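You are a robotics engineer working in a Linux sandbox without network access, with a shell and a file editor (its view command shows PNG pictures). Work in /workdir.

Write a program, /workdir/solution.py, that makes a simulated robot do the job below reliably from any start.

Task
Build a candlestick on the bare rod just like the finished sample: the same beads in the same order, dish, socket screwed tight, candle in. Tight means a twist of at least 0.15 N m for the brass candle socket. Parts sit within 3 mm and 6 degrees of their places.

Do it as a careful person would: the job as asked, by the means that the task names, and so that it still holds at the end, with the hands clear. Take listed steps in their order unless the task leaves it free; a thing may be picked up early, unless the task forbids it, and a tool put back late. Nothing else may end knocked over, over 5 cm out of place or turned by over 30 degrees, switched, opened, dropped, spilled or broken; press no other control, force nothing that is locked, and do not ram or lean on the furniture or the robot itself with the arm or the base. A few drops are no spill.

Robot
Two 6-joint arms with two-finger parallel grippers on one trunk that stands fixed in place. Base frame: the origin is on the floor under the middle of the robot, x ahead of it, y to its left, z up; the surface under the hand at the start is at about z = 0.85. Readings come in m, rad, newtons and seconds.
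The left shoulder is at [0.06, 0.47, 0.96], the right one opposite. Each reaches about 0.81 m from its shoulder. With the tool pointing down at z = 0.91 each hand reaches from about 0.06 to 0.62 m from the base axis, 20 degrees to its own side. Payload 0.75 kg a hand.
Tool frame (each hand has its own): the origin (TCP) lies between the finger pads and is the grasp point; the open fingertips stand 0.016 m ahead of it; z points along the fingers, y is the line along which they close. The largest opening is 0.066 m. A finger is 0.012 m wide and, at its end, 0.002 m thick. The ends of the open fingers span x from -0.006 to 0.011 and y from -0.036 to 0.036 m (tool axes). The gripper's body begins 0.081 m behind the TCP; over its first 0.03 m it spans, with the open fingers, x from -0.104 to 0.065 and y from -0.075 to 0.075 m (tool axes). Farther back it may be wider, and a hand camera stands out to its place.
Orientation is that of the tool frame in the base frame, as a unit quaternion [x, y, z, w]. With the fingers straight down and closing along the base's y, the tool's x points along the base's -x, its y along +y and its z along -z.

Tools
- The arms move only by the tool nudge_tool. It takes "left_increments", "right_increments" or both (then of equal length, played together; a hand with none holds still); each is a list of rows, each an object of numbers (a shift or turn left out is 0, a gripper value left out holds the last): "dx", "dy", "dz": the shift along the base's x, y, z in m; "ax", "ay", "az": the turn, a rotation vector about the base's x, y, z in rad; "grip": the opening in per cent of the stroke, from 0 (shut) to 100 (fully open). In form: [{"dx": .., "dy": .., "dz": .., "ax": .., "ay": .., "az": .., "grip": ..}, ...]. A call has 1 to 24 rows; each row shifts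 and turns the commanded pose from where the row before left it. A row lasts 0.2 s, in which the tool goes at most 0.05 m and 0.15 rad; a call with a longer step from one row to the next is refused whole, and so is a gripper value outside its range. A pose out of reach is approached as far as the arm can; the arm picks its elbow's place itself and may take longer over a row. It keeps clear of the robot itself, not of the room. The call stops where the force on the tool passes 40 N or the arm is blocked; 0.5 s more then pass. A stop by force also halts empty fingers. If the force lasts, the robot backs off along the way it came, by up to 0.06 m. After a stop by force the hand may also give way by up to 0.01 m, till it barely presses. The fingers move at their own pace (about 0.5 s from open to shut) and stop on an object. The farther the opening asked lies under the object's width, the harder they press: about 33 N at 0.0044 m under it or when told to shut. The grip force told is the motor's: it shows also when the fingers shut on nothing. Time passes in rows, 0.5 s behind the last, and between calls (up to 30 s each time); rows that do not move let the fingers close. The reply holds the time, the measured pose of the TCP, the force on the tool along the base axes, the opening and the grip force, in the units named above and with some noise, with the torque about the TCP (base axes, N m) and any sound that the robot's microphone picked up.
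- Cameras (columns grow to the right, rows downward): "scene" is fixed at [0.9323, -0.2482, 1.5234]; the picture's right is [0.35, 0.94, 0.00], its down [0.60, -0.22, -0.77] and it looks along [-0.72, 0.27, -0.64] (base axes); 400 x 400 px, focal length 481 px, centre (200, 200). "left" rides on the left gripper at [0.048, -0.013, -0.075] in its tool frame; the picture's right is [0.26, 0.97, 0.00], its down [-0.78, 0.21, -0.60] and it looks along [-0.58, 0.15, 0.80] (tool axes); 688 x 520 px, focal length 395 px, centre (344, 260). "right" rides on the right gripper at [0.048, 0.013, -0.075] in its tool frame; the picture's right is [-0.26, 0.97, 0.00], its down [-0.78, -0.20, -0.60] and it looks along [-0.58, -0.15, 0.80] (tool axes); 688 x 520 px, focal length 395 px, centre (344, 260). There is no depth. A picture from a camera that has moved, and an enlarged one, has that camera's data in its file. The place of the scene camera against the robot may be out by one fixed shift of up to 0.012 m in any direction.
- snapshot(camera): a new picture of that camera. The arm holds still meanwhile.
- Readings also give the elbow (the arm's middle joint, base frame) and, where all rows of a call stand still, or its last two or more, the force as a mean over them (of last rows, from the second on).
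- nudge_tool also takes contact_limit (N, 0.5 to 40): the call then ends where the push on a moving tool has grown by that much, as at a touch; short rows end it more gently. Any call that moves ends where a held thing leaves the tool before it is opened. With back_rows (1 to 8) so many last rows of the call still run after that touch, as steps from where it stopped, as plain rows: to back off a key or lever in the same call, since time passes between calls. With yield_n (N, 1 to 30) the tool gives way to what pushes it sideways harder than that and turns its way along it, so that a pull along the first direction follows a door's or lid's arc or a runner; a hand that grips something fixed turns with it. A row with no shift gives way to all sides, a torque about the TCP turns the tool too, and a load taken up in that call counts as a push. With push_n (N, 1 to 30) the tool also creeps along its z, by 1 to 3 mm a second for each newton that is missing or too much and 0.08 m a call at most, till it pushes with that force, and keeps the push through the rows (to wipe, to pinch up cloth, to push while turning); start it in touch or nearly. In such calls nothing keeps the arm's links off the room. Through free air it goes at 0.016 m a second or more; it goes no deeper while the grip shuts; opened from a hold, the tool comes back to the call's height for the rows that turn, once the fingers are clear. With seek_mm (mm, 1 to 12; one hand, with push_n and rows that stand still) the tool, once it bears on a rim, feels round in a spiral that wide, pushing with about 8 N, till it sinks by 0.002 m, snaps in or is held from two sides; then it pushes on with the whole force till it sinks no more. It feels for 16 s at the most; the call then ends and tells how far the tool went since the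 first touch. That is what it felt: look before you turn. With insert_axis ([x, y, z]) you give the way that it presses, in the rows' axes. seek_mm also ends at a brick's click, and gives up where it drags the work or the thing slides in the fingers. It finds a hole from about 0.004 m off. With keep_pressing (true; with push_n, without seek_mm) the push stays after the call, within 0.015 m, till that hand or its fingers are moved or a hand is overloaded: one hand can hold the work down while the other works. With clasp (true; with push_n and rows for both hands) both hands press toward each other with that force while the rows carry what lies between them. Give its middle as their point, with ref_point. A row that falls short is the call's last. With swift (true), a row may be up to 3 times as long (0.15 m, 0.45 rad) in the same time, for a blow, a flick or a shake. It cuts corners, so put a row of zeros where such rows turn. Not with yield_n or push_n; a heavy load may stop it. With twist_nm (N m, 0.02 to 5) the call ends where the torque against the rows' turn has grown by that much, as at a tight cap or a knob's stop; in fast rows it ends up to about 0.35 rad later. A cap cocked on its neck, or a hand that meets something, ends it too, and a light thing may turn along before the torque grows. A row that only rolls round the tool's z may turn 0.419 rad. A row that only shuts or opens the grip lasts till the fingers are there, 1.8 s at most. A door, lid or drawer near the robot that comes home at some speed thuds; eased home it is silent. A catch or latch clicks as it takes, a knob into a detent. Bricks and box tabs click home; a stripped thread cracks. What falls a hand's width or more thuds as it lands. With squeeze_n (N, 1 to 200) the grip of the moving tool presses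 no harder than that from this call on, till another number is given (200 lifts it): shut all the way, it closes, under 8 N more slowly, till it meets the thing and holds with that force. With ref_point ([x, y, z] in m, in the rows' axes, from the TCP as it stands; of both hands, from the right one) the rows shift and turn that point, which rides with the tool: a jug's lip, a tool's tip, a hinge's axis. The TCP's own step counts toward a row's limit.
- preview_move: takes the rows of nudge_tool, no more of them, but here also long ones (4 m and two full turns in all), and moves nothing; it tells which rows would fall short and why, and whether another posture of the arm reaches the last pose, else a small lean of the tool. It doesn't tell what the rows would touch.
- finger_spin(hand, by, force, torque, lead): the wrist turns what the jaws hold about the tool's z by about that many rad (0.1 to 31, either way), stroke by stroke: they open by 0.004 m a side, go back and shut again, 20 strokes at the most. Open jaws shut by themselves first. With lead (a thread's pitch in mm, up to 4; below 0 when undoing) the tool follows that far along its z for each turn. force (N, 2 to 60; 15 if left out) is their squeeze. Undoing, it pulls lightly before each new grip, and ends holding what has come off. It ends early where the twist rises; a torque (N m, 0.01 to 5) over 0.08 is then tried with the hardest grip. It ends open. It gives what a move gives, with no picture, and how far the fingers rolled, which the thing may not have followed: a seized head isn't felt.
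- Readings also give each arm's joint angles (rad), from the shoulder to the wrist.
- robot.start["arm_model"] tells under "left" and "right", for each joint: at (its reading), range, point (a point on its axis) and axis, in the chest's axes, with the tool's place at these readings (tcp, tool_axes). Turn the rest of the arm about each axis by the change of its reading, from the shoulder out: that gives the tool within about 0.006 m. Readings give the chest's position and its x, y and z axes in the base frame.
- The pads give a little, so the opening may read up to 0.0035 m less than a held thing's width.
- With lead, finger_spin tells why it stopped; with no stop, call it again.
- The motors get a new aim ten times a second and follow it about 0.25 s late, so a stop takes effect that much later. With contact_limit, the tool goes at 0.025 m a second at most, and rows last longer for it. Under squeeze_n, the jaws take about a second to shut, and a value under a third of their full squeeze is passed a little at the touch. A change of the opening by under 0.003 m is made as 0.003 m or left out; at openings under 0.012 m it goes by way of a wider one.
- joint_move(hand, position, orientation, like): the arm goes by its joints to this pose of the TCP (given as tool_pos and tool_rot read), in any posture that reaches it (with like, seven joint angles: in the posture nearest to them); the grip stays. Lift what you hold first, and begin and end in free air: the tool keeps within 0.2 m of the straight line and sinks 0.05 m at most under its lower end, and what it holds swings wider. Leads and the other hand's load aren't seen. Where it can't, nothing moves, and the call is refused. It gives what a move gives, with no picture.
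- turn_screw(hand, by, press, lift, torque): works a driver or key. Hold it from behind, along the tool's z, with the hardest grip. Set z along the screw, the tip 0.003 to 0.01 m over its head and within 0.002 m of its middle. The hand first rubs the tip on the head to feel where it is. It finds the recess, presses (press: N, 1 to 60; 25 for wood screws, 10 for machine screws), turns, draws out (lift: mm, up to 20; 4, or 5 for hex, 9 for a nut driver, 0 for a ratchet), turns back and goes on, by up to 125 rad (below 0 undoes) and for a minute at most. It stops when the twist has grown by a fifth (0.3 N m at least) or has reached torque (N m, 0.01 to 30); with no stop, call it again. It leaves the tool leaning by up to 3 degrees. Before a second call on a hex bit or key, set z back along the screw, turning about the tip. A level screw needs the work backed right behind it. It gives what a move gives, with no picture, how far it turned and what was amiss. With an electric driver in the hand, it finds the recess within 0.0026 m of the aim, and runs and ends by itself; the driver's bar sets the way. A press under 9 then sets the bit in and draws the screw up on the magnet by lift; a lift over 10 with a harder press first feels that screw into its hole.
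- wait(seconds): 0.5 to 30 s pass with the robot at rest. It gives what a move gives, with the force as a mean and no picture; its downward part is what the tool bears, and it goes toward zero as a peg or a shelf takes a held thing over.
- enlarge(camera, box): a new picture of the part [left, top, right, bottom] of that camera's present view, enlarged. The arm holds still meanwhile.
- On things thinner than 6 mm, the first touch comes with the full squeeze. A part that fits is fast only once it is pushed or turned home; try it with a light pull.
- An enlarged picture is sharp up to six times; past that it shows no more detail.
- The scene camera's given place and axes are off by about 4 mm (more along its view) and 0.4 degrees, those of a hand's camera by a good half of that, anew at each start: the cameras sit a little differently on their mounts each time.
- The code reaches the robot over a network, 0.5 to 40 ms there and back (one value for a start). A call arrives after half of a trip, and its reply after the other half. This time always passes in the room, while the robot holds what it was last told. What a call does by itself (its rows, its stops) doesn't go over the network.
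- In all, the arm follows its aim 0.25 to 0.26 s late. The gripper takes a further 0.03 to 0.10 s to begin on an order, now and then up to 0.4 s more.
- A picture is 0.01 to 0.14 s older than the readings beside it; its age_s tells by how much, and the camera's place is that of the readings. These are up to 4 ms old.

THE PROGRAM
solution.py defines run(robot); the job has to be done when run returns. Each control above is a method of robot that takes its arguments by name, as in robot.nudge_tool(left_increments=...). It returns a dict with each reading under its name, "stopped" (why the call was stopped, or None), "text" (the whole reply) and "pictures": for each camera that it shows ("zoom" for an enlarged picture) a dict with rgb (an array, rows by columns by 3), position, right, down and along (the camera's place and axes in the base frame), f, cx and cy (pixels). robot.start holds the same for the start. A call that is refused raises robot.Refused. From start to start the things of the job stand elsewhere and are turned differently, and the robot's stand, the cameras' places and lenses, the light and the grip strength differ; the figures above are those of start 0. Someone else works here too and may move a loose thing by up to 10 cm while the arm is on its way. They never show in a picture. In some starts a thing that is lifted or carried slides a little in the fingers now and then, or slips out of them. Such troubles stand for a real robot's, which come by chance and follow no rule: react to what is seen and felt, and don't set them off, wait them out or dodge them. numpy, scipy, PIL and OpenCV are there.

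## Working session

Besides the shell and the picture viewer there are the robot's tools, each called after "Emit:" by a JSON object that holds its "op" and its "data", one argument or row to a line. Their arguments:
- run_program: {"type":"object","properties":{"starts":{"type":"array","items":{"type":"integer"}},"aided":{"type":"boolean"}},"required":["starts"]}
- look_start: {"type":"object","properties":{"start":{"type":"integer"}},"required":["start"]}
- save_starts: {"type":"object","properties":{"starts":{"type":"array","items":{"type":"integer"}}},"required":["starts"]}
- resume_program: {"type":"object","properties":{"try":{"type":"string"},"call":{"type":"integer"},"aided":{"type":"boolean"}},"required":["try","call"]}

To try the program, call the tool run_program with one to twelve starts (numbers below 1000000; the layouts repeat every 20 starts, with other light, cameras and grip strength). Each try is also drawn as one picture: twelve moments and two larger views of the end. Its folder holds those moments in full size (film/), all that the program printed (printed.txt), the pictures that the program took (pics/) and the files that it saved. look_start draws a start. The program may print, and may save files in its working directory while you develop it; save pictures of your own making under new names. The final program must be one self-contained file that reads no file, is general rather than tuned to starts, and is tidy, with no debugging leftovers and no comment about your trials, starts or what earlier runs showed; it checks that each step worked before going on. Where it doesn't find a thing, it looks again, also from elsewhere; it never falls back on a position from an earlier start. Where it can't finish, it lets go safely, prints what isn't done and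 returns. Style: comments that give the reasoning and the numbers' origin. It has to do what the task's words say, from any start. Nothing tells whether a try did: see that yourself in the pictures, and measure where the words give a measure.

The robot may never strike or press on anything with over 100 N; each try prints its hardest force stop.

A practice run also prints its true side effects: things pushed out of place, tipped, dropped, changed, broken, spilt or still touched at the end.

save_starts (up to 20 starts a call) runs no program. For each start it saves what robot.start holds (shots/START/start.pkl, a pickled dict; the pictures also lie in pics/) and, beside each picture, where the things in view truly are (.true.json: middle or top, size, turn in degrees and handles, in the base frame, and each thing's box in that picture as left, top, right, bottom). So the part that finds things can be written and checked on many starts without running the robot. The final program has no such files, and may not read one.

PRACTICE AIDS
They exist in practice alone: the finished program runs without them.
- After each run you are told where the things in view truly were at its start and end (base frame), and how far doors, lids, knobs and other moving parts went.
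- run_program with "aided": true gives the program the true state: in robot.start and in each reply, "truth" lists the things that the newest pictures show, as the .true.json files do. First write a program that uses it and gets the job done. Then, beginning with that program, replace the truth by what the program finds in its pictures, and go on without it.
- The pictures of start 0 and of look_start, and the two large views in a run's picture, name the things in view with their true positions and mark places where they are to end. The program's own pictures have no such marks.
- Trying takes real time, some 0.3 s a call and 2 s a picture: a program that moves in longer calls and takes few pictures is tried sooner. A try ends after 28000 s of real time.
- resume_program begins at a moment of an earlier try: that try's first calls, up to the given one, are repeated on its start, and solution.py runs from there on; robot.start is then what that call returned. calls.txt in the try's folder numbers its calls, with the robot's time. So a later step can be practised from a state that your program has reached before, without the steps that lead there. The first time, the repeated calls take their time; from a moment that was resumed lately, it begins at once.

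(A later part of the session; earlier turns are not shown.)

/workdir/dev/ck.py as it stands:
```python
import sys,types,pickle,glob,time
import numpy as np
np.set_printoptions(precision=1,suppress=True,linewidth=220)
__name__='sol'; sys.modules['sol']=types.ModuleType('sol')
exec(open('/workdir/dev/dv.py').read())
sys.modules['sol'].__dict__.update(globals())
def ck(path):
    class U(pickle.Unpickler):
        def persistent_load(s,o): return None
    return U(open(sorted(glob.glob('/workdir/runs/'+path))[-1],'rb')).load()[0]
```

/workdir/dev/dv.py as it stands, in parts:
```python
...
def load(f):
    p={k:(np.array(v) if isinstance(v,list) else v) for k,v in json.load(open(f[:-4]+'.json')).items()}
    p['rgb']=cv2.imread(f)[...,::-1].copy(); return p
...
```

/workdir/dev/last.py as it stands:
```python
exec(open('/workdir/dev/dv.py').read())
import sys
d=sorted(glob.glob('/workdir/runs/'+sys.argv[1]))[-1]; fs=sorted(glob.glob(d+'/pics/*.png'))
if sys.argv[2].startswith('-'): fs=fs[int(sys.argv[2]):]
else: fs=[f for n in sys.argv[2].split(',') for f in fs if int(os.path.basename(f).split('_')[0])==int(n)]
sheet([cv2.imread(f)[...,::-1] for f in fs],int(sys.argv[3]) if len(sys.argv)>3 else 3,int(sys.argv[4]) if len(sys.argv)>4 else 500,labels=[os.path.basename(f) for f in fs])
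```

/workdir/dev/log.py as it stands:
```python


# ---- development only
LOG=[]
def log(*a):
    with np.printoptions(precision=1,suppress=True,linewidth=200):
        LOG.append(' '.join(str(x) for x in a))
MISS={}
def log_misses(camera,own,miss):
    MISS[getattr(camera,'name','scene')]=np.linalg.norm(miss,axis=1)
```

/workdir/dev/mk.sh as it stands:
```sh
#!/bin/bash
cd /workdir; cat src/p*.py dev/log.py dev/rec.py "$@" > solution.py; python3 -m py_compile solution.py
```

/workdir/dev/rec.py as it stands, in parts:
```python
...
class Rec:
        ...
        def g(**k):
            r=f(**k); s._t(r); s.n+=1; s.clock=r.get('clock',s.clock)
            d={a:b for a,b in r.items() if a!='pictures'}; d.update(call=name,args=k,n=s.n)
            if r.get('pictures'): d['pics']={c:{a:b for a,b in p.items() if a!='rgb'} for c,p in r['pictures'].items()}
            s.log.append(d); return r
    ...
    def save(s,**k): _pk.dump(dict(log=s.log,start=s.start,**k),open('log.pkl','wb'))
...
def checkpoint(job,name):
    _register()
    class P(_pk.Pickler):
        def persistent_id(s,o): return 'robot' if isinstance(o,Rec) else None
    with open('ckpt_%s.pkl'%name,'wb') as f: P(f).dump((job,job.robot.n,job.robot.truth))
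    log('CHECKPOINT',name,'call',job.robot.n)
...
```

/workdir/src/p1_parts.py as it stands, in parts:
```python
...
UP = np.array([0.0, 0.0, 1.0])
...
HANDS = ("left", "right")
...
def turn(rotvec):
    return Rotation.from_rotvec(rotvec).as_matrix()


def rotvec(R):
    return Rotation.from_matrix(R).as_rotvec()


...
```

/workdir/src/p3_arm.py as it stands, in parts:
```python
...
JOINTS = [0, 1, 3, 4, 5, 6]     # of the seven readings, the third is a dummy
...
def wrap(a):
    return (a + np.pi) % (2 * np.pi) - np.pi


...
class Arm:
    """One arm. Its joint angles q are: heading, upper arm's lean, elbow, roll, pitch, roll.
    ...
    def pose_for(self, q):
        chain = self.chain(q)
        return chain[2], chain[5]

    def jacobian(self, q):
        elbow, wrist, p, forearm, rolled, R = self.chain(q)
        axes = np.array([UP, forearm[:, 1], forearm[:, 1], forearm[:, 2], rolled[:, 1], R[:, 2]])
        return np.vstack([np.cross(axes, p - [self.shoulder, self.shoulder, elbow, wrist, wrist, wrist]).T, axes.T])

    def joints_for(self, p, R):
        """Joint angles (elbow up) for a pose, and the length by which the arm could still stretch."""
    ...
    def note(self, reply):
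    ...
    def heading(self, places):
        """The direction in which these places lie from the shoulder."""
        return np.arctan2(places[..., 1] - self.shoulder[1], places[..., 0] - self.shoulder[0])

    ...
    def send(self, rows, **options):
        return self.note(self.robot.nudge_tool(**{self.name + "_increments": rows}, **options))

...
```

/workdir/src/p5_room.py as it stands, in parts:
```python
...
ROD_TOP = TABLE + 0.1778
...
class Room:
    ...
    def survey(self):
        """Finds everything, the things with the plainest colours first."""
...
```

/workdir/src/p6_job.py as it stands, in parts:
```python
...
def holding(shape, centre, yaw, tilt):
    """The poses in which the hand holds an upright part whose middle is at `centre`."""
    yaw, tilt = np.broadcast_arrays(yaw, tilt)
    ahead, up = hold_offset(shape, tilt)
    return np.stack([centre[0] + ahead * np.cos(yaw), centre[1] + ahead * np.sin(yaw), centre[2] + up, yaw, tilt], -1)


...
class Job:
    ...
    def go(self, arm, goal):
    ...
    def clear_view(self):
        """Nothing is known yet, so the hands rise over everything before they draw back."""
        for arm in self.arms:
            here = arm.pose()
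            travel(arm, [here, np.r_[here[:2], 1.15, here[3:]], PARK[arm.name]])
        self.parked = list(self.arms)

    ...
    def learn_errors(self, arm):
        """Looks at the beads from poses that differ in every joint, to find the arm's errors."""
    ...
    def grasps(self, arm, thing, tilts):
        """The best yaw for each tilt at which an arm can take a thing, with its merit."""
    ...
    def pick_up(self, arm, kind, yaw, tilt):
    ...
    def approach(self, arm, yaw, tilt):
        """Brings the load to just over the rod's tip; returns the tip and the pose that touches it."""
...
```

```bash
cd /workdir && sed -n '/^pick/,$p' runs/016_start13/log.txt | cut -c1-900; tail -16 runs/016_start13/calls.txt; python3 dev/last.py 016* -9 5 320
```

```text
pick socket right yaw 0.49 tilt 0.00 [ 383.5 -295.4  865.4] [ 0.1 -0.3 -0. ] 2 miss 0.48
   at [0.7 0.6 2.4] [ 0.5 -4.6  1.3] -> 1 [0.2 0.  0.2] [-0.1 -3.7  3.3]
   at [-1.  -0.3  0.1] [-1.4  7.9 -1.3] -> 0 [-1.  -0.3  0.1] [-1.4  7.9 -1.3]
   at [ 0.6 -0.7 -0.2] [-3.2  2.4 -2.5] -> 0 [ 0.6 -0.7 -0.2] [-3.2  2.4 -2.5]
   width 27.0 of 26.8 [1.8 0.7 9.8]
   depth -39 [ 0.6  0.8 -2. ] [-5.3 -3.3  2.2] -> 0 [ 0.6  0.8 -2. ] [7.  9.4 5.1]
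   part sup 0.95 seen 1.00 hole 0.00 [-11.2   0.1] [  0.4   0.3   0.7  23.5  29.  105.5] rod sup 0.99 seen 0.84 [ 0.  -0.7 -0.4] [0.6 0.5 1.7] d [ 0.6  1.  52. ]
   part sup 1.00 seen 0.39 hole 0.00 [-8.9  4.7] [ 4.7  2.4  2.8 29.  29.9 30.4] rod sup 0.98 seen 1.00 [ 0.2 -0.1  0.2] [4.6 2.3 3.1] d [ 1.2  0.9 50.6]
   offset [ 0.9  1.2 50.7] load [-0.3 -0.5  7.5] [  14.3   -3.6 -999.9]
   depth -16 [-0.5  0.   0.1] [ 6.6 -0.6 -0.5] -> 0 [-0.5  0.   0.1] [ 6.  10.1  3.5]
   depth -7 [ 0.7 -1.4  0.9] [-2.1 -3.1  0.7] -> 0 [ 0.7 -1.4  0.9] [6.3 8.9 2.9]
   lined up 6 0.90 [-1.8 -1.8  8.3]
CHECKPOINT over call 64
sunk [-1.4 -0.7  0.3] [-0.7  0.3  7.1] q5 0.02 w 27.0 {'name': 'brass candle socket', 'centre': [0.316, -0.068, 1.043], 'size': [0.028, 0.028, 0.03], 'yaw': 168.0, 'tilt': 2, 'foot_top_z': [1.027, 1.059]} [0.318, -0.067, 0.939] None
sunk [-1.9 -1.2 -0.7] [-6.2 -6.7  4.5] q5 0.02 w 27.0 {'name': 'brass candle socket', 'centre': [0.315, -0.069, 1.043], 'size': [0.028, 0.028, 0.03], 'yaw': 168.0, 'tilt': 2, 'foot_top_z': [1.027, 1.058]} [0.318, -0.067, 0.939] None
sunk [-0.8 -0.  -6.2] [-0.7 -3.5  4.8] q5 0.02 w 27.0 {'name': 'brass candle socket', 'centre': [0.317, -0.067, 1.039], 'size': [0.028, 0.028, 0.03], 'yaw': 169.0, 'tilt': 0, 'foot_top_z': [1.024, 1.054]} [0.317, -0.067, 0.939] None
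CHECKPOINT on call 71
clock: 140.8
left_tool_pos: [0.2063, 0.3659, 1.1452]
left_tool_rot: [0.195, 0.981, -0.006, 0.003]
left_ft_force: [0.3, -0.1, -0.2]
left_mean force: [-0.04, 0.02, 0.0]
left_wrist_torque: [0.0, -0.03, -0.01]
left_gripper_width: 0.066
left_grasp_force: 0.0
left_joint angles: [0.609, -0.55, 0.0, 1.787, 0.009, 1.894, 0.218]
left_elbow: [-0.0271, 0.531, 1.2471]
right_tool_pos: [0.3175, -0.0734, 1.0466]
right_tool_rot: [0.737, 0.673, -0.064, 0.016]
right_ft_force: [-2.0, -2.6, -4.2]
right_mean force: [-3.12, -3.84, -5.25]
right_wrist_torque: [0.08, -0.08, -0.02]
right_gripper_width: 0.066
right_grasp_force: 0.1
right_joint angles: [0.993, 0.538, 0.0, 0.84, 0.002, 1.895, 2.655]
right_elbow: [0.1721, -0.2979, 1.187]
chest position: [-0.0002, 0.0001, 0.9599]
chest axes: [[1.0, 0.0, 0.0], [0.0, 1.0, 0.0], [0.0, 0.0, 1.0]]
fingers rolled: 3.892
strokes: 5
spun [-1.6  0.5 -6.8] [-3.1 -3.8 -5.2] q5 2.66 w 66.0 {'name': 'brass candle socket', 'centre': [0.296, -0.066, 1.041], 'size': [0.028, 0.028, 0.03], 'yaw': -56.0, 'tilt': 3, 'foot_top_z': [1.025, 1.057]} [0.291, -0.065, 0.941] None
clock: 203.6
left_tool_pos: [0.2063, 0.3659, 1.1453]
left_tool_rot: [0.195, 0.981, -0.006, 0.003]
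left_ft_force: [0.6, 0.4, -0.6]
left_wrist_torque: [0.02, -0.01, 0.0]
left_gripper_width: 0.066
left_grasp_force: 0.0
left_joint angles: [0.609, -0.55, 0.0, 1.787, 0.009, 1.894, 0.218]
left_elbow: [-0.0271, 0.531, 1.2471]
right_tool_pos: [0.3207, -0.0722, 1.042]
right_tool_rot: [0.858, 0.51, -0.056, 0.028]
right_ft_force: [3.0, 4.4, 1.5]
right_wrist_torque: [-0.03, 0.03, 0.01]
right_gripper_width: 0.066
right_grasp_force: 0.1
right_joint angles: [0.991, 0.539, 0.0, 0.852, 0.0, 1.874, 3.058]
right_elbow: [0.1721, -0.2979, 1.187]
chest position: [-0.0002, 0.0001, 0.9599]
chest axes: [[1.0, 0.0, 0.0], [0.0, 1.0, 0.0], [0.0, 0.0, 1.0]]
stopped: the force on the tool changed by as much as was asked; the commanded pose is now the measured one
fingers rolled: 1.798
strokes: 2
spun [  1.6   1.7 -11.4] [3.  4.4 1.5] q5 3.06 w 66.0 {'name': 'brass candle socket', 'centre': [0.317, -0.067, 1.038], 'size': [0.028, 0.028, 0.03], 'yaw': -159.0, 'tilt': 0, 'foot_top_z': [1.023, 1.053]} [0.317, -0.067, 0.939] None
clock: 251.2
left_tool_pos: [0.2062, 0.3659, 1.1453]
left_tool_rot: [0.195, 0.981, -0.006, 0.004]
left_ft_force: [-0.7, -0.1, 0.1]
left_mean force: [-0.21, -0.11, -0.01]
left_wrist_torque: [-0.01, 0.01, 0.02]
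left_gripper_width: 0.066
left_grasp_force: 0.0
left_joint angles: [0.609, -0.55, 0.0, 1.787, 0.009, 1.894, 0.218]
left_elbow: [-0.0271, 0.531, 1.2471]
right_tool_pos: [0.3194, -0.0712, 1.0086]
right_tool_rot: [0.708, 0.703, -0.066, 0.007]
right_ft_force: [0.9, 2.7, 3.0]
right_mean force: [0.71, 2.43, 2.38]
right_wrist_torque: [-0.11, -0.06, -0.03]
right_gripper_width: 0.0179
right_grasp_force: 13.4
right_joint angles: [0.988, 0.529, 0.0, 0.984, 0.016, 1.761, 2.566]
right_elbow: [0.172, -0.3009, 1.1889]
chest position: [-0.0003, 0.0001, 0.9599]
chest axes: [[1.0, 0.0, 0.0001], [0.0, 1.0, 0.0], [-0.0001, 0.0, 1.0]]
fingers rolled: 0.035
strokes: 2
stopped: the grip shut on nothing
spun [  0.3   2.5 -44.9] [0.7 2.4 2.4] q5 2.57 w 17.9 {'name': 'brass candle socket', 'centre': [0.32, -0.067, 1.039], 'size': [0.028, 0.028, 0.03], 'yaw': -159.0, 'tilt': 0, 'foot_top_z': [1.023, 1.054]} [0.319, -0.068, 0.939] None
clock: 288.9
left_tool_pos: [0.2062, 0.3659, 1.1453]
left_tool_rot: [0.196, 0.981, -0.006, 0.004]
left_ft_force: [0.0, 1.1, 0.2]
left_wrist_torque: [0.02, 0.02, 0.01]
left_gripper_width: 0.066
left_grasp_force: 0.1
left_joint angles: [0.609, -0.55, 0.0, 1.787, 0.009, 1.894, 0.218]
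left_elbow: [-0.0271, 0.531, 1.2471]
right_tool_pos: [0.3178, -0.0722, 1.0117]
right_tool_rot: [0.71, 0.701, -0.07, 0.008]
right_ft_force: [-3.7, -3.3, -0.5]
right_wrist_torque: [0.09, 0.06, 0.05]
right_gripper_width: 0.0191
right_grasp_force: 12.8
right_joint angles: [0.99, 0.527, 0.0, 0.977, 0.014, 1.777, 2.576]
right_elbow: [0.1711, -0.3011, 1.1891]
chest position: [-0.0002, 0.0001, 0.9599]
chest axes: [[1.0, 0.0, 0.0], [0.0, 1.0, 0.0], [0.0, 0.0, 1.0]]
fingers rolled: 1.309
strokes: 3
stopped: the arm has no room for the strokes
spun [ -1.3   1.5 -41.8] [-3.7 -3.3 -0.5] q5 2.58 w 19.1 {'name': 'brass candle socket', 'centre': [0.318, -0.069, 1.038], 'size': [0.028, 0.028, 0.03], 'yaw': 129.0, 'tilt': 0, 'foot_top_z': [1.023, 1.053]} [0.318, -0.069, 0.939] None
65 63.5 s nudge_tool
66 63.5 s enlarge
67 64.7 s nudge_tool
68 64.7 s enlarge
69 65.9 s nudge_tool
70 65.9 s enlarge
71 65.9 s snapshot
72 140.8 s finger_spin
73 140.8 s enlarge
74 203.6 s finger_spin
75 203.6 s enlarge
76 251.2 s finger_spin
77 251.2 s enlarge
78 288.9 s finger_spin
79 288.9 s enlarge
80 289.0 s snapshot
```

View /workdir/dev/m.png

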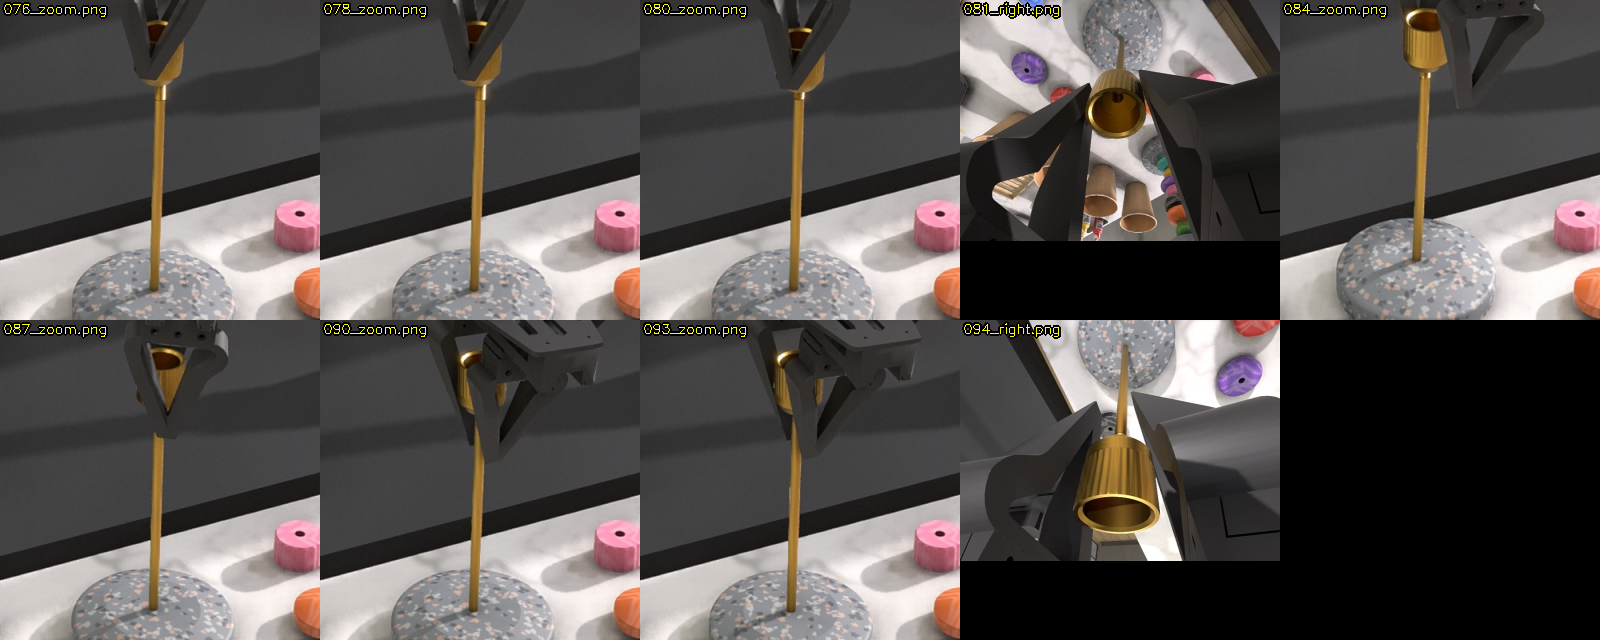

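```bash
cd /workdir && python3 - <<'EOF'
import pickle,json,glob
d=pickle.load(open('runs/016_start13/log.pkl','rb'))
for e in d['log'][62:]:
    T={t['name']:t for t in e.get('truth') or []}
    f=T.get('candlestick foot'); s=T.get('brass candle socket')
    print(e['n'],e['call'],f and (f['centre'],f['yaw'],f.get('tilt')),s and (s['centre'],s['yaw'],s.get('foot_top_z')))
for t in d['start']['truth']: print({k:v for k,v in t.items() if k!='box'})
print(d['start']['arm_model']['right']['range'])
EOF
```

```text
63 nudge_tool ([0.318, -0.067, 0.939], -21.0, 0) ([0.316, -0.067, 1.051], 168.0, [1.036, 1.066])
64 nudge_tool ([0.318, -0.067, 0.939], -21.0, 0) ([0.316, -0.069, 1.051], 168.0, [1.036, 1.066])
65 nudge_tool ([0.318, -0.067, 0.939], -21.0, 0) ([0.316, -0.068, 1.043], 168.0, [1.027, 1.059])
66 enlarge ([0.318, -0.067, 0.939], -21.0, 0) ([0.316, -0.068, 1.043], 168.0, [1.027, 1.059])
67 nudge_tool ([0.318, -0.067, 0.939], -21.0, 0) ([0.315, -0.069, 1.043], 168.0, [1.027, 1.058])
68 enlarge ([0.318, -0.067, 0.939], -21.0, 0) ([0.315, -0.069, 1.043], 168.0, [1.027, 1.058])
69 nudge_tool ([0.317, -0.067, 0.939], -21.0, 0) ([0.317, -0.067, 1.039], 169.0, [1.024, 1.054])
70 enlarge ([0.317, -0.067, 0.939], -21.0, 0) ([0.317, -0.067, 1.039], 169.0, [1.024, 1.054])
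71 snapshot ([0.317, -0.067, 0.939], -21.0, 0) ([0.317, -0.067, 1.039], 169.0, [1.024, 1.054])
72 finger_spin ([0.291, -0.065, 0.941], -80.0, 3) ([0.296, -0.066, 1.041], -56.0, [1.025, 1.057])
73 enlarge ([0.291, -0.065, 0.941], -80.0, 3) ([0.296, -0.066, 1.041], -56.0, [1.025, 1.057])
74 finger_spin ([0.317, -0.067, 0.939], -162.0, 0) ([0.317, -0.067, 1.038], -159.0, [1.023, 1.053])
75 enlarge ([0.317, -0.067, 0.939], -162.0, 0) ([0.317, -0.067, 1.038], -159.0, [1.023, 1.053])
76 finger_spin ([0.319, -0.068, 0.939], -161.0, 0) ([0.32, -0.067, 1.039], -159.0, [1.023, 1.054])
77 enlarge ([0.319, -0.068, 0.939], -161.0, 0) ([0.32, -0.067, 1.039], -159.0, [1.023, 1.054])
78 finger_spin ([0.318, -0.069, 0.939], 160.0, 0) ([0.318, -0.069, 1.038], 129.0, [1.023, 1.053])
79 enlarge ([0.318, -0.069, 0.939], 160.0, 0) ([0.318, -0.069, 1.038], 129.0, [1.023, 1.053])
80 snapshot ([0.318, -0.069, 0.939], 160.0, 0) ([0.318, -0.069, 1.038], 129.0, [1.023, 1.053])
{'name': 'candlestick foot', 'centre': [0.318, -0.067, 0.939], 'size': [0.104, 0.104, 0.178], 'yaw': -21.0, 'tilt': 0, 'foot_top_z': [0.85, 1.028]}
{'name': 'teal cone bead', 'centre': [0.291, -0.279, 0.86], 'size': [0.05, 0.05, 0.02], 'yaw': -17.0, 'tilt': 0, 'foot_top_z': [0.85, 0.87]}
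{'name': 'yellow ball bead', 'centre': [0.304, 0.15, 0.863], 'size': [0.031, 0.031, 0.026], 'yaw': 85.0, 'tilt': 0, 'foot_top_z': [0.85, 0.876]}
{'name': 'purple ring bead', 'centre': [0.444, -0.139, 0.857], 'size': [0.049, 0.049, 0.015], 'yaw': -80.0, 'tilt': 0, 'foot_top_z': [0.85, 0.865]}
{'name': 'pink drum bead', 'centre': [0.282, 0.061, 0.861], 'size': [0.034, 0.034, 0.021], 'yaw': 72.0, 'tilt': 0, 'foot_top_z': [0.85, 0.871]}
{'name': 'black disc bead', 'centre': [0.269, -0.18, 0.856], 'size': [0.047, 0.047, 0.012], 'yaw': -85.0, 'tilt': 0, 'foot_top_z': [0.85, 0.862]}
{'name': 'orange spindle bead', 'centre': [0.352, 0.042, 0.86], 'size': [0.044, 0.044, 0.02], 'yaw': -88.0, 'tilt': 0, 'foot_top_z': [0.85, 0.87]}
{'name': 'green ball bead', 'centre': [0.414, -0.363, 0.863], 'size': [0.031, 0.031, 0.026], 'yaw': 61.0, 'tilt': 0, 'foot_top_z': [0.85, 0.876]}
{'name': 'grey drip dish', 'centre': [0.444, 0.014, 0.855], 'size': [0.056, 0.056, 0.009], 'yaw': -88.0, 'tilt': 0, 'foot_top_z': [0.85, 0.859]}
{'name': 'cream candle', 'centre': [0.256, -0.374, 0.89], 'size': [0.021, 0.021, 0.08], 'yaw': -108.0, 'tilt': 0, 'foot_top_z': [0.85, 0.93]}
{'name': 'brass candle socket', 'centre': [0.378, -0.297, 0.865], 'size': [0.028, 0.028, 0.03], 'yaw': 139.0, 'tilt': 0, 'foot_top_z': [0.85, 0.88]}
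{'name': 'blue ball bead', 'centre': [0.356, -0.18, 0.863], 'size': [0.031, 0.031, 0.026], 'yaw': -90.0, 'tilt': 0, 'foot_top_z': [0.85, 0.876]}
{'name': 'finished sample candlestick', 'centre': [0.416, 0.147, 0.98], 'size': [0.104, 0.104, 0.26], 'yaw': -79.0, 'tilt': 0, 'foot_top_z': [0.85, 1.11]}
{'name': 'candle block', 'centre': [0.438, -0.27, 0.862], 'size': [0.05, 0.05, 0.024], 'yaw': -90.0, 'tilt': 0, 'foot_top_z': [0.85, 0.874]}
{'name': 'red ring bead', 'centre': [0.452, -0.07, 0.857], 'size': [0.049, 0.049, 0.015], 'yaw': -90.0, 'tilt': 0, 'foot_top_z': [0.85, 0.865]}
{'name': 'clean paper cup', 'centre': [0.55, -0.1, 0.892], 'size': [0.075, 0.073, 0.083], 'yaw': -80.0, 'tilt': 0, 'foot_top_z': [0.85, 0.933]}
[[-3.05433, 3.05433], [-1.81514, 1.22173], [0.0, 0.0], [0.03491, 3.10669], [-3.05433, 3.05433], [-1.8326, 2.19911], [-3.05433, 3.05433]]
```

```bash
cd /workdir && cat dev/j2.py | head -40; cat > dev/j3.py <<'EOF'
exec(open('/workdir/dev/ck.py').read())
np.set_printoptions(precision=3,suppress=True,linewidth=220)
class FR:
    def __init__(s,st): s.start=st
for run in ['014_start13','012_start0','010_start34','010_start21']:
    d=pickle.load(open('/workdir/runs/%s/log.pkl'%run,'rb'))
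    for n in HANDS:
        a=Arm(FR(d['start']),n)
        for e in d['log']:
            if n+'_joint angles' in e: a.note(e)
        a.note(d['start'])
        p,R=a.read; p=p.copy()
        X=[];Y=[]
        for e in d['log']:
            if e['call']=='nudge_tool':
                for r in e['args'].get(n+'_increments',[]):
                    p=p+[r.get(k,0) for k in('dx','dy','dz')]; R=turn([r.get(k,0) for k in('ax','ay','az')])@R
            if e.get('stopped'): break
            if e['call'] in('nudge_tool','wait'):
                a.note(e); qc=a.joints_for(p,R)[0]
                X.append(wrap(qc-a.q)); Y.append(a.jacobian(a.q).T@np.r_[e[n+'_ft_force'],e[n+'_wrist_torque']])
        X=np.array(X);Y=np.array(Y)
        out=[]
        for j in range(6):
            c=np.polyfit(X[:,j],Y[:,j],1); out.append('%.0f(%.2f) x%.0f..%.0f'%(c[0],np.corrcoef(X[:,j],Y[:,j])[0,1],*np.percentile(X[:,j],[3,97])*1e3))
        print(run,n,len(X),out)
EOF
python3 dev/j3.py
```

```text
exec(open('/workdir/dev/c1.py').read().split("if __name__")[0])
import sys
np.set_printoptions(precision=1,suppress=True,linewidth=250,formatter={'float':lambda x:'%6.1f'%x})
L=pickle.load(open(sorted(glob.glob('/workdir/runs/'+sys.argv[1]))[-1]+'/log.pkl','rb'))
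L0=pickle.load(open(sorted(glob.glob('/workdir/runs/'+sys.argv[2]))[-1]+'/log.pkl','rb')); rb=FR(L0['start'])
h=sys.argv[3]; a=Arm(rb,h)
for lo,hi in zip(sys.argv[4::2],sys.argv[5::2]):
  print(); q0=None
  for e in L['log']:
    rows=e['args'].get(h+'_increments')
    if e['call'] in('snapshot','enlarge') or (not rows and e['call']!='wait') or not int(lo)-3<=e['n']<=int(hi): continue
    if q0 is not None:
        d=np.sum([[r.get(k,0) for k in('dx','dy','dz','ax','ay','az')] for r in rows or [{}]],axis=0)
        dc=np.linalg.solve(a.jacobian(a.q+a.lead),d)
    a.note(e); q=a.q.copy(); p=a.read[0]
    if q0 is not None:
        hd=a.heading(p); dp=about(2,-hd)@(p-p0)
        print('%3d %s%2d'%(e['n'],e['call'][0],len(rows or [])),'dc',dc*1e3,'dq',(q-q0)*1e3,'fwd/side/up',dp*1e3,'pred',about(2,-hd)@a.jacobian(q)[:3]@(q-q0)*1e3)
    q0,p0=q,p
014_start13 left 212 ['17(0.41) x-2..11', '-15(-0.39) x-20..23', '0(0.01) x-29..24', '3(0.28) x-44..2', '-20(-0.37) x-9..26', '-0(-0.03) x-4..38']Traceback (most recent call last):
  File "/workdir/dev/j3.py", line 8, in <module>
    a=Arm(FR(d['start']),n)
  File "/workdir/src/p3_arm.py", line 74, in __init__
    picture = start["pictures"][name]
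              ~~~~~~~~~~~~~~~~~^^^^^^
KeyError: 'right'
```

```bash
cd /workdir && sed -i "s/\['014_start13','012_start0','010_start34','010_start21'\]/['016_start13','013_start13','011_start0','010_start34','010_start21']/; s/if e.get('stopped'): break/if e.get('stopped') or e['call']=='finger_spin': break/" dev/j3.py && python3 dev/j3.py
```

```text
016_start13 left 38 ['3(0.02) x-13..-11', '-6(-0.11) x-14..-6', '-203(-0.83) x16..19', '-52(-0.20) x11..11', '-122(-0.78) x-12..-8', '1(0.03) x-5..-2']
016_start13 right 38 ['-1(-0.18) x-1..244', '-28(-0.46) x-38..20', '-62(-0.30) x-12..14', '2(0.44) x-115..-5', '0(0.00) x-98..4', '0(0.18) x-2..212']
013_start13 left 121 ['-2(-0.15) x-26..-2', '16(0.40) x-13..11', '-54(-0.81) x-15..23', '4(0.14) x10..19', '37(0.55) x-30..2', '0(0.00) x-20..-1']
013_start13 right 121 ['-1(-0.15) x-5..23', '-23(-0.50) x-31..33', '-71(-0.62) x-28..18', '0(0.01) x-36..2', '11(0.22) x-37..11', '0(0.10) x-6..39']
011_start0 left 40 ['5(0.17) x-28..-2', '16(0.46) x-20..15', '-64(-0.72) x-35..18', '-6(-0.31) x-1..17', '43(0.68) x-36..23', '-0(-0.07) x-24..0']
011_start0 right 40 ['1(0.06) x1..50', '-11(-0.34) x-19..19', '-64(-0.79) x-14..23', '-4(-0.58) x-45..28', '-7(-0.16) x-50..3', '0(0.05) x-25..55']Traceback (most recent call last):
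  File "/workdir/dev/j3.py", line 6, in <module>
    d=pickle.load(open('/workdir/runs/%s/log.pkl'%run,'rb'))
                  ~~~~^^^^^^^^^^^^^^^^^^^^^^^^^^^^^^^^^^^^^
FileNotFoundError: [Errno 2] No such file or directory: '/workdir/runs/010_start34/log.pkl'
```

```bash
cd /workdir && cat > dev/j4.py <<'EOF'
exec(open('/workdir/dev/ck.py').read())
class FR:
    def __init__(s,st): s.start=st
d=pickle.load(open('/workdir/runs/016_start13/log.pkl','rb')); n='right'
a=Arm(FR(d['start']),n)
for e in d['log']:
    if n+'_joint angles' in e: a.note(e)
a.note(d['start'])
p,R=a.read; p=p.copy()
for e in d['log']:
    if e['call']=='finger_spin': break
    rows=e['args'].get(n+'_increments',[])
    for r in rows:
        p=p+[r.get(k,0) for k in('dx','dy','dz')]; R=turn([r.get(k,0) for k in('ax','ay','az')])@R
    if rows:
        a.note(e); qc=a.joints_for(p,R)[0]
        print(e['n'],len(rows),(p-a.read[0])*1e3,rotvec(R@a.read[1].T)*1e3,wrap(qc-a.q)*1e3,a.jacobian(a.q).T@np.r_[e[n+'_ft_force'],e[n+'_wrist_torque']]*10,e['text'].split('\n')[-1][:90] if 'chest axes' not in e['text'].split('\n')[-1] else '')
EOF
python3 dev/j4.py
```

```text
2 17 [-3.2 -1.8 -3.6] [-11.9  -7.1   2. ] [ 15.5 -16.9  22.7 -14.5  -6.7   9. ] [  1.1  -0.6 -13.4   1.3  -8.7   0.2] 
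20 9 [-0.4  1.2 -7. ] [-21.   -4.7  10.4] [ 16.5  11.9  14.4 -14.3 -10.5   5.7] [ 2.1 -2.3 -1.8  1.7  1.8 -0.1] 
23 11 [ 0.9  2.7 -1. ] [-2.7 -3.1 -5.3] [  1.   12.5 -14.   -4.9   4.2   5.6] [-3.8  5.4 22.1  1.3 13.8  0. ] 
26 10 [ 0.9 -0.4 -0.1] [ 3.3 -5.6 -1. ] [-1.  -1.4  4.4 -8.8 -5.9  7.3] [  2.4   0.2 -12.4  -1.5  -6.3   0.2] 
29 11 [ 0.4  1.1 -1. ] [ -3.9 -14.8 -10.3] [ 270.9  -15.9    9.6 -126.6 -106.   235.5] [-2.5  3.2  5.9 -3.  -3.   0.2] 
32 9 [ 4.8  2.3 -3.2] [-13.9 -26.2   4.7] [ 25.1   8.8   2.2 -23.1 -36.   18. ] [ 2.7  6.3 20.6 -1.5 10.2  0.1] 
35 9 [ 2.2  2.7 -2.7] [-14.1 -17.1  -1.4] [ 11.6  12.4  -5.7 -22.1  -8.2  18.7] [ 1.   2.6 18.2  0.   9.8 -0.4] 
41 9 [ 0.6  1.  -5.7] [-20.7   4.6  -8.1] [  8.2  19.4  -4.2 -16.9  -1.2  23.7] [ 1.1 -8.7 -7.2  0.4  0.9 -0.2] 
44 1 [ 1.4  1.3 -3.8] [-16.4  -1.1  -1.5] [  8.3  14.3  -4.2 -15.9  -3.3  16.7] [ 0.1 -1.9  6.7  0.1  4.5 -0. ] 
45 3 [ 0.1  0.9 -6.2] [-16.4   3.6   4.3] [  8.2  16.2   1.5 -14.1  -6.8  10.6] [-2.9 -9.  -8.  -1.1  0.   0.1] 
46 2 [-0.1  0.8 -6.3] [-19.2   8.9   1.5] [  7.3  20.4  -3.7 -14.    0.3  12.5] [ 4.  -7.4 -7.5  2.4 -1.1  0.3] 
47 4 [ 0.1  1.  -7. ] [-19.    2.7  -2.6] [  9.4  20.1  -4.2 -17.3  -4.7  21.5] [-2.  -9.9 -7.6 -0.1  0.6  0.3] 
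48 1 [-0.   0.5 -6.8] [-20.   -2.    3.5] [  9.4  17.7   1.1 -21.6 -11.   18.1] [-1.4 -7.4 -6.8 -0.3 -0.1 -0. ] 
49 1 [-0.   1.7 -4.8] [-15.2  -0.5   2.1] [ 11.5  15.7  -5.9 -15.6  -3.   18.2] [ -1.6 -30.  -28.   -1.5  -3.6  -0.2] 
51 5 [ 4.2  3.9 11. ] [  2.6 -38.8   0.2] [ 11.6 -21.4 -12.2 -17.4  -1.7  18.8] [-0.6 15.4 12.8 -0.6 -0.2 -0.2] 
52 15 [-1.7  1.7  0.4] [ -5.1 -14.7   7.6] [ 10.2  -1.4   1.6 -16.3  -4.1  -3.3] [-0.3 19.8 27.5 -0.2 18.4 -0.1] 
53 2 [-4.  -3.8 16. ] [ 22.1 -32.7   4.9] [  9.1 -39.9  10.5 -16.4  -6.9  -1.2] [ -3.3  -8.3 -25.5  -1.3 -22.1  -0.1] 
57 5 [-2.1 -4.3 16.2] [ 21.7 -28.2   0. ] [  3.2 -37.7   6.8 -11.9  -2.6   0.2] [  2.   -1.9 -23.5   0.6 -21.3   0.3] 
58 3 [-1.6 -3.5 15.4] [ 20.6 -30.   -2.2] [  3.2 -36.2   6.6 -14.1  -4.1   2.4] [ -2.1  -1.5 -22.4  -0.8 -20.3   0.2] 
59 2 [-2.3 -2.9 16. ] [ 24.4 -25.8   1. ] [  3.3 -36.1   3.1  -8.3  -1.6   0.5] [ 4.7  9.9 -1.5  1.6 -8.2  0.3] 
60 2 [-1.  -1.3 15.8] [ 28.3 -38.9   3.5] [  7.2 -36.3   3.9 -17.3 -12.6   0. ] [-0.8  5.9 -1.  -0.7 -3.9  0.1] 
61 2 [-2.8 -2.7 15.6] [ 20.2 -30.   -0.4] [  7.3 -34.1   3.6 -14.1  -2.7   4.7] [  5.8  -4.1 -16.8   2.1 -13.9  -0.2] 
62 2 [-2.  -2.7 15. ] [ 19.4 -35.2   0.3] [  7.3 -34.3   3.5 -19.1  -4.8   3. ] [ 0.5 20.1 17.5  0.2  3.9 -0. ] 
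63 2 [-2.9 -1.2 14.7] [ 25.6 -31.4   2.2] [  7.6 -34.2   3.8 -12.6  -8.2   2.7] [-2.2  7.1 -3.7 -0.7 -7.1  0. ] 
64 2 [-2.9 -2.2 14.9] [ 19.9 -28.7   6.2] [  7.5 -33.2   3.6 -13.5  -2.8  -1.5] [ 0.4 11.   1.9  0.3 -5.5 -0.1] 
65 6 [-0.5  1.3 -5.2] [-16.4  -5.1   1.8] [  6.4  11.2  -0.6 -13.2   0.3   2.3] [  3.4 -32.9 -19.1   1.2   1.9   0.1] 
67 3 [ 0.4  2.4 -8.5] [-19.5  -0.7   2.2] [  6.3  19.   -0.1 -11.1  -2.8   2.3] [  7.1 -31.2  -1.1   2.9  17.    0.2] 
69 3 [-0.2  1.9 -8. ] [-16.6   0.9   2.8] [ 6.4 16.3 -0.1 -8.2 -1.8  2.3] [ -6.1 -24.4  -7.2  -2.3   8.6  -0.2] 
```

```bash
cd /workdir && cat > dev/j5.py <<'EOF'
exec(open('/workdir/dev/ck.py').read())
class FR:
    def __init__(s,st): s.start=st
for f in ['016_start13','013_start13','011_start0','008_start10','008_start17','008_start3','008_start5']:
  d=pickle.load(open('/workdir/runs/%s/log.pkl'%f,'rb'))
  for n in HANDS:
    a=Arm(FR(d['start']),n); z0=a.zero.copy()
    Z=[];P=[]
    for e in d['log']:
        if e['call']=='finger_spin': break
        if n+'_joint angles' in e:
            a.note(e)
            q=a.joints_for(e[n+'_tool_pos']-a.bias,Rotation.from_quat(e[n+'_tool_rot']).as_matrix())[0]
            Z.append(wrap(q-a.signs*np.array(e[n+'_joint angles'])[JOINTS]))
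    print(f,n,z0*1e3,np.median(Z,0)*1e3,np.std(Z,0)*1e3,a.bias*1e3,a.links*1e3,a.shoulder*1e3, d['start'][n+'_joint angles'], d['start'][n+'_tool_rot'])
print(d['start']['arm_model']['right'])
EOF
python3 dev/j5.py
```

```text
016_start13 left [  -1.1  198.7 -200.2    0.2    2.    -0.8] [  -7.2  199.1 -198.6    1.    -2.3   -7.7] [1.3 0.8 0.6 0.7 1.  1.6] [-0.1  1.4 -0.1] [305.8 300.  199.7] [ 59.8 470.1 959.9] [1.045, 0.243, 0.0, 1.066, 0.0, 1.843, 1.044] [0.001, 1.0, 0.005, -0.003]
016_start13 right [   0.5  196.6 -196.6   -0.8   -0.8    2. ] [   1.   196.6 -196.8    0.1   -0.7    1.9] [4.1 1.2 1.4 2.  2.2 3.9] [ 0.3 -0.5  0.1] [305.9 300.  199.7] [  59.8 -469.9  959.9] [0.869, 0.07, 0.0, 1.454, 0.002, 1.63, 0.867] [0.0, 1.0, -0.004, -0.004]
013_start13 left [  -1.1  198.7 -200.2    0.2    2.    -0.8] [  -5.7  199.5 -199.4    0.7   -1.5   -6.6] [1.9 1.  2.4 1.1 1.8 1.8] [-0.1  1.4 -0.1] [305.8 300.  199.7] [ 59.8 470.1 959.9] [1.045, 0.243, 0.0, 1.066, 0.0, 1.843, 1.044] [0.001, 1.0, 0.005, -0.003]
013_start13 right [   0.5  196.6 -196.6   -0.8   -0.8    2. ] [   0.8  196.7 -196.7   -0.2   -0.9    1.9] [4.1 0.9 1.3 2.4 2.1 3.9] [ 0.3 -0.5  0.1] [305.9 300.  199.7] [  59.8 -469.9  959.9] [0.869, 0.07, 0.0, 1.454, 0.002, 1.63, 0.867] [0.0, 1.0, -0.004, -0.004]
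011_start0 left [   0.   198.9 -199.3    1.    -0.1    0.1] [   5.   200.5 -198.6   -0.6   -2.6    4.2] [1.5 1.6 0.9 1.8 1.3 1.8] [-1.4  0.4 -0.1] [305.9 299.9 199.8] [ 59.7 469.8 960.2] [0.682, 0.028, 0.0, 1.508, 0.002, 1.616, 0.681] [0.001, 1.0, 0.003, -0.004]
011_start0 right [   0.6  195.  -194.7   -0.2   -1.3    1.5] [   2.4  194.9 -193.5    0.1   -1.6    3.2] [1.7 1.  1.3 2.5 1.2 3. ] [ 0.9 -0.1  0.2] [305.9 300.  199.8] [  59.7 -470.2  960.2] [1.054, 0.283, 0.0, 1.169, 0.0, 1.703, 1.051] [-0.001, 1.0, -0.005, -0.003]
008_start10 left [  -1.3  193.5 -193.8    0.6   -0.6   -1.6] [  -1.7  192.1 -194.9    0.2    1.6   -2.1] [1.  1.1 2.7 1.  2.1 1.3] [ 1.1 -0.4 -0.2] [305.8 300.1 199.7] [ 59.9 470.  959.8] [0.871, 0.101, 0.0, 1.417, 0.0, 1.635, 0.869] [0.001, 1.0, 0.004, -0.003]
008_start10 right [  -1.3  197.2 -197.7   -0.1    1.     0.2] [  -1.2  198.5 -199.4    0.3   -0.6   -0.3] [1.  0.9 0.9 1.4 1.2 1.8] [-0.8 -0.3 -0. ] [305.9 300.  199.8] [  59.9 -470.   959.8] [1.07, 0.393, 0.0, 1.0, 0.0, 1.759, 1.068] [0.0, 1.0, -0.005, -0.003]
008_start17 left [  -2.1  196.6 -196.1    0.7    0.5   -2.3] [  -6.4  196.  -195.5    0.5   -0.7   -6.3] [2.2 1.2 1.3 1.4 1.3 2.2] [0.7 0.9 0.3] [305.8 300.  199.7] [ 60.  470.1 959.9] [0.852, -0.086, 0.0, 1.361, 0.0, 1.874, 0.852] [0.0, 1.0, 0.004, -0.003]
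008_start17 right [   0.1  198.4 -199.5   -0.5    0.9    1.4] [   3.6  198.  -198.2    0.     0.2    4.6] [1.7 1.2 2.2 1.1 1.6 1.9] [-0.1 -1.  -0.1] [305.9 300.  199.7] [  60.  -469.9  959.9] [1.091, 0.562, 0.0, 0.719, 0.0, 1.874, 1.089] [0.0, 1.0, -0.006, -0.003]
008_start3 left [   0.6  193.4 -192.1   -0.2   -1.5   -0.8] [   4.4  191.9 -191.3    0.    -0.9    4.5] [2.1 1.2 3.  1.2 2.3 2.8] [ 0.2 -1.5  0.2] [305.8 300.  199.7] [ 60.1 470.  960. ] [1.054, 0.293, 0.0, 1.154, 0.0, 1.709, 1.052] [0.0, 1.0, 0.006, -0.004]
008_start3 right [  -0.9  194.7 -194.6    0.    -0.8    0.5] [  -3.8  194.8 -194.7    0.4   -1.3   -3.8] [1.4 0.9 0.9 1.3 1.2 2.1] [-0.2  0.8  0.1] [305.8 300.  199.7] [  60.1 -470.   960. ] [0.869, 0.07, 0.0, 1.456, 0.0, 1.625, 0.867] [0.0, 1.0, -0.003, -0.003]
008_start5 left [  -0.8  194.3 -193.4   -0.4   -1.4   -1.2] [  -2.1  192.8 -193.5   -0.5    0.1   -3.2] [1.  1.  1.8 1.2 1.9 1.6] [ 1.1 -0.   0.1] [305.9 300.  199.8] [ 60.  469.9 960.1] [0.871, 0.086, 0.0, 1.436, -0.002, 1.63, 0.869] [0.001, 1.0, 0.004, -0.003]
008_start5 right [  -0.6  197.7 -198.1    0.3   -0.2    0.3] [   0.1  199.6 -197.8    0.6   -2.1    1. ] [1.4 0.8 1.4 1.1 1.6 1.4] [-0.9 -0.6  0.1] [305.9 300.  199.7] [  60.  -470.1  960.1] [1.047, 0.216, 0.0, 1.264, 0.0, 1.672, 1.044] [-0.001, 1.0, -0.004, -0.003]
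{'at': [1.0472, 0.21677, 0.0, 1.26327, 0.00017, 1.67272, 1.04458], 'range': [[-3.05433, 3.05433], [-1.81514, 1.22173], [0.0, 0.0], [0.03491, 3.10669], [-3.05433, 3.05433], [-1.8326, 2.19911], [-3.05433, 3.05433]], 'point': [[0.06, -0.47, -0.0481], [0.06, -0.47, 0.0], [0.06, -0.47, 0.0], [0.1213, -0.3638, 0.2802], [0.2209, -0.1913, 0.2983], [0.2707, -0.1051, 0.3074], [0.2701, -0.106, 0.2027]], 'axis': [[0.0, 0.0, 1.0], [-0.866, 0.5001, 0.0], [0.0, 0.0, 0.0], [-0.866, 0.5001, 0.0], [0.498, 0.8624, 0.0907], [-0.866, 0.5001, 0.0002], [-0.0057, -0.0094, -0.9999]], 'slides': [False, False, False, False, False, False, False], 'tcp': [0.2697, -0.1069, 0.1077], 'tool_axes': [[-1.0, -0.0018, 0.0049], [-0.0018, 1.0, -0.0094], [-0.0049, -0.0094, -0.9999]]}
```

```bash
cd /workdir && sed -i 's/^p,R=a.read; p=p.copy()/p,R=a.read; p=p.copy(); R=tool_axes(0,0)/' dev/j4.py && python3 dev/j4.py | cut -d'[' -f1-4 | head -30
```

```text
2 17 [-3.2 -1.8 -3.6] [ -1.2 -12.2   0.8] [  7.8 -22.8  26.6  -6.9 -14.2   4.7] 
20 9 [-0.4  1.2 -7. ] [-9.3 -2.3  9.1] [ 10.2   6.1  19.1  -6.6 -18.3   0.9] 
23 11 [ 0.9  2.7 -1. ] [ 7.9 -8.5 -4.1] [  1.4   4.3  -1.1  -6.6 -12.1   8.5] 
26 10 [ 0.9 -0.4 -0.1] [ 13.7 -10.5   2.2] [ -1.1  -8.   12.8 -15.7 -18.5  13.6] 
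29 11 [ 0.4  1.1 -1. ] [  7.3 -17.   -7. ] [ 31.8 -18.   13.4  -6.7 -27.2  30.8] 
32 9 [ 4.8  2.3 -3.2] [ -2.9 -21.6   5.3] [ 13.8   9.7   3.5  -8.5 -34.1   2.1] 
35 9 [ 2.2  2.7 -2.7] [ -2.5 -14.4  -2.9] [  6.3   8.2  -0.5 -12.1 -15.8  12.4] 
41 9 [ 0.6  1.  -5.7] [-9.8  0.1 -9.6] [  4.2  13.8   3.1  -8.9 -12.2  17.6] 
44 1 [ 1.4  1.3 -3.8] [-5.5 -5.7 -2.9] [  4.3   8.7   3.2  -7.9 -14.3  10.7] 
45 3 [ 0.1  0.9 -6.2] [-5.4 -0.9  2.9] [  4.1  10.8   8.9  -5.8 -18.    3.9] 
46 2 [-0.1  0.8 -6.3] [-8.3  4.4  0.1] [  3.2  15.    3.6  -5.7 -10.8   5.9] 
47 4 [ 0.1  1.  -7. ] [-8.1 -1.8 -4.2] [  5.3  14.9   3.3  -8.8 -16.1  14.2] 
48 1 [-0.   0.5 -6.8] [-9.1 -6.5  2. ] [  5.4  12.5   8.5 -13.  -22.6  10.6] 
49 1 [-0.   1.7 -4.8] [-4.3 -5.   0.7] [  7.4  10.5   1.6  -7.  -14.6  10.7] 
51 5 [ 4.2  3.9 11. ] [ 13.6 -43.3  -1. ] [  7.5 -26.9  -4.8  -9.1 -12.9  12.4] 
52 15 [-1.7  1.7  0.4] [  6.7 -13.3   6.1] [  7.1 -13.5  22.5  -8.1 -21.8  -2.1] 
53 2 [-4.  -3.8 16. ] [ 33.9 -31.2   3.6] [  5.9 -50.3  27.7  -8.2 -22.8  -0.4] 
57 5 [-2.1 -4.3 16.2] [ 33.5 -26.7  -1.3] [ -0.1 -46.7  21.4  -4.  -17.2   0.1] 
58 3 [-1.6 -3.5 15.4] [ 32.3 -28.6  -3.6] [ -0.  -44.9  20.6  -6.3 -18.4   2.2] 
59 2 [-2.3 -2.9 16. ] [ 36.2 -24.5  -0.5] [  0.  -44.8  17.1  -0.6 -15.9   0.3] 
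60 2 [-1.  -1.3 15.8] [ 40.1 -37.4   2.1] [  3.9 -45.   17.8  -9.4 -26.9  -0.3] 
61 2 [-2.8 -2.7 15.6] [ 32.  -28.6  -1.8] [  4.1 -42.9  17.7  -6.3 -17.2   4.3] 
62 2 [-2.  -2.7 15. ] [ 31.1 -33.8  -1.2] [  4.  -42.9  17.4 -11.3 -19.    2.8] 
63 2 [-2.9 -1.2 14.7] [ 37.4 -30.1   0.8] [  4.4 -43.   17.9  -4.9 -22.7   2.4] 
64 2 [-2.9 -2.2 14.9] [ 31.7 -27.2   4.8] [  4.3 -41.9  17.5  -5.7 -17.   -1.7] 
65 6 [-0.5  1.3 -5.2] [-4.6 -3.6  0.1] [  3.2   2.5  13.2  -5.6 -13.9   2.2] 
67 3 [ 0.4  2.4 -8.5] [-7.8  0.7  0.4] [  3.2  10.4  13.7  -3.5 -17.    2.2] 
69 3 [-0.2  1.9 -8. ] [-4.9  2.3  1. ] [  3.2   7.6  13.7  -0.5 -16.    2.2] 
```

```bash
cd /workdir && cat > dev/e11.py <<'EOF'
KEYS=("dx","dy","dz","ax","ay","az")
STIFF=np.array([43,105,144,10,37,10.])
def wind(a,dq,n=3,**o):
    q=a.joints_for(*a.read)[0]+a.lead
    p,R=a.pose_for(np.array([q,q+dq]))
    return a.send([dict(zip(KEYS,(np.r_[p[1]-p[0],rotvec(R[1]@R[0].T)]/n).tolist()))]*n,**o)
def roll(a,axis,ang,step=0.14,**o):
    n=int(abs(ang)/step)+1
    return a.send([dict(zip(KEYS[3:],(axis*ang/n).tolist()))]*n,**o)
def run(robot):
    import traceback
    robot=Rec(robot)
    try:
        job=Job(robot); room=job.room
        job.clear_view(); room.survey()
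        a=job.arms[1]; job.learn_errors(a)
        room.survey()
        k='socket'; t=room.things[k]; g=job.grasps(a,t,[0])[0]
        job.pick_up(a,k,g[1],0)
        tip=np.r_[room.foot.centre[:2],ROD_TOP]
        job.go(a,holding(a.load.shape,tip+0.05*UP,a.heading(tip),0))
        axis=a.pose_for(a.q+a.lead)[1][:,2]; q0=a.q.copy(); z0=a.read[1][:,2]; p0=a.read[0]
        log('lead',a.lead*1e3)
        for ang in (-1.4,-1.4,1.4,1.4,1.4,1.4,-1.4,-1.4):
            r=roll(a,axis,ang); log('free',ang,(a.q-q0)*1e3,(a.read[1][:,2]-z0)*1e3,(a.read[0]-p0)*1e3,r['right_wrist_torque'],r['stopped'])
        tip,p=job.approach(a,a.heading(room.foot.centre),0)
        job.p=p; job.tip=tip
        checkpoint(job,'over')
    except Exception: log(traceback.format_exc()); print('EXC')
    finally:
        robot.save(); open('log.txt','w').write('\n'.join(LOG))
EOF
dev/mk.sh dev/e11.py
```

```text
(no output)
```

Emit:
{"op": "run_program", "data": {
  "starts": [13],
  "aided": true
}}

```text
start 13: the program ran to its end; ended at 84 s after 71 calls; force stops 0; side effects: stick cup is still touched; picture: runs/017_start13/film.png
truly, at the start (base frame, m): candlestick foot middle [0.318, -0.067, 0.939], turned -21.0 degrees; teal cone bead middle [0.291, -0.279, 0.86], turned -17.0 degrees; yellow ball bead middle [0.304, 0.15, 0.863], turned 85.0 degrees; purple ring bead middle [0.444, -0.139, 0.857], turned -80.0 degrees; pink drum bead middle [0.282, 0.061, 0.861], turned 72.0 degrees; black disc bead middle [0.269, -0.18, 0.856], turned -85.0 degrees; orange spindle bead middle [0.352, 0.042, 0.86], turned -88.0 degrees; green ball bead middle [0.414, -0.363, 0.863], turned 61.0 degrees; grey drip dish middle [0.444, 0.014, 0.855], turned -88.0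 degrees; cream candle middle [0.256, -0.374, 0.89], turned -108.0 degrees; brass candle socket middle [0.378, -0.297, 0.865], turned 139.0 degrees; blue ball bead middle [0.356, -0.18, 0.863], turned -90.0 degrees; finished sample candlestick middle [0.416, 0.147, 0.98], turned -79.0 degrees; candle block middle [0.438, -0.27, 0.862], turned -90.0 degrees; red ring bead middle [0.452, -0.07, 0.857], turned -90.0 degrees; clean paper cup middle [0.55, -0.1, 0.892], turned -80.0 degrees
truly, at the end (base frame, m): candlestick foot middle [0.318, -0.067, 0.939], turned -21.0 degrees; teal cone bead middle [0.291, -0.279, 0.86], turned -17.0 degrees; yellow ball bead middle [0.304, 0.15, 0.863], turned 85.0 degrees; purple ring bead middle [0.444, -0.139, 0.857], turned -80.0 degrees; pink drum bead middle [0.282, 0.061, 0.861], turned 72.0 degrees; black disc bead middle [0.269, -0.18, 0.856], turned -85.0 degrees; orange spindle bead middle [0.352, 0.042, 0.86], turned -88.0 degrees; green ball bead middle [0.414, -0.363, 0.863], turned 61.0 degrees; grey drip dish middle [0.444, 0.014, 0.855], turned -88.0 degrees; cream candle middle [0.256, -0.374, 0.89], turned -108.0 degrees; brass candle socket middle [0.316, -0.068, 1.052], turned 168.0 degrees; blue ball bead middle [0.356, -0.18, 0.863], turned -90.0 degrees; red ring bead middle [0.452, -0.07, 0.857], turned -90.0 degrees; finished sample candlestick middle [0.416, 0.147, 0.98], turned -79.0 degrees; clean paper cup middle [0.54, -0.005, 0.892], turned -125.0 degrees; clean paper cup middle [0.55, -0.1, 0.892], turned -80.0 degrees
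truly, parts that move: scale tare button slides from 0 (shut) to 2 (open) mm: -0 at the start, -0 to -0 on the way, -0 at the end
```

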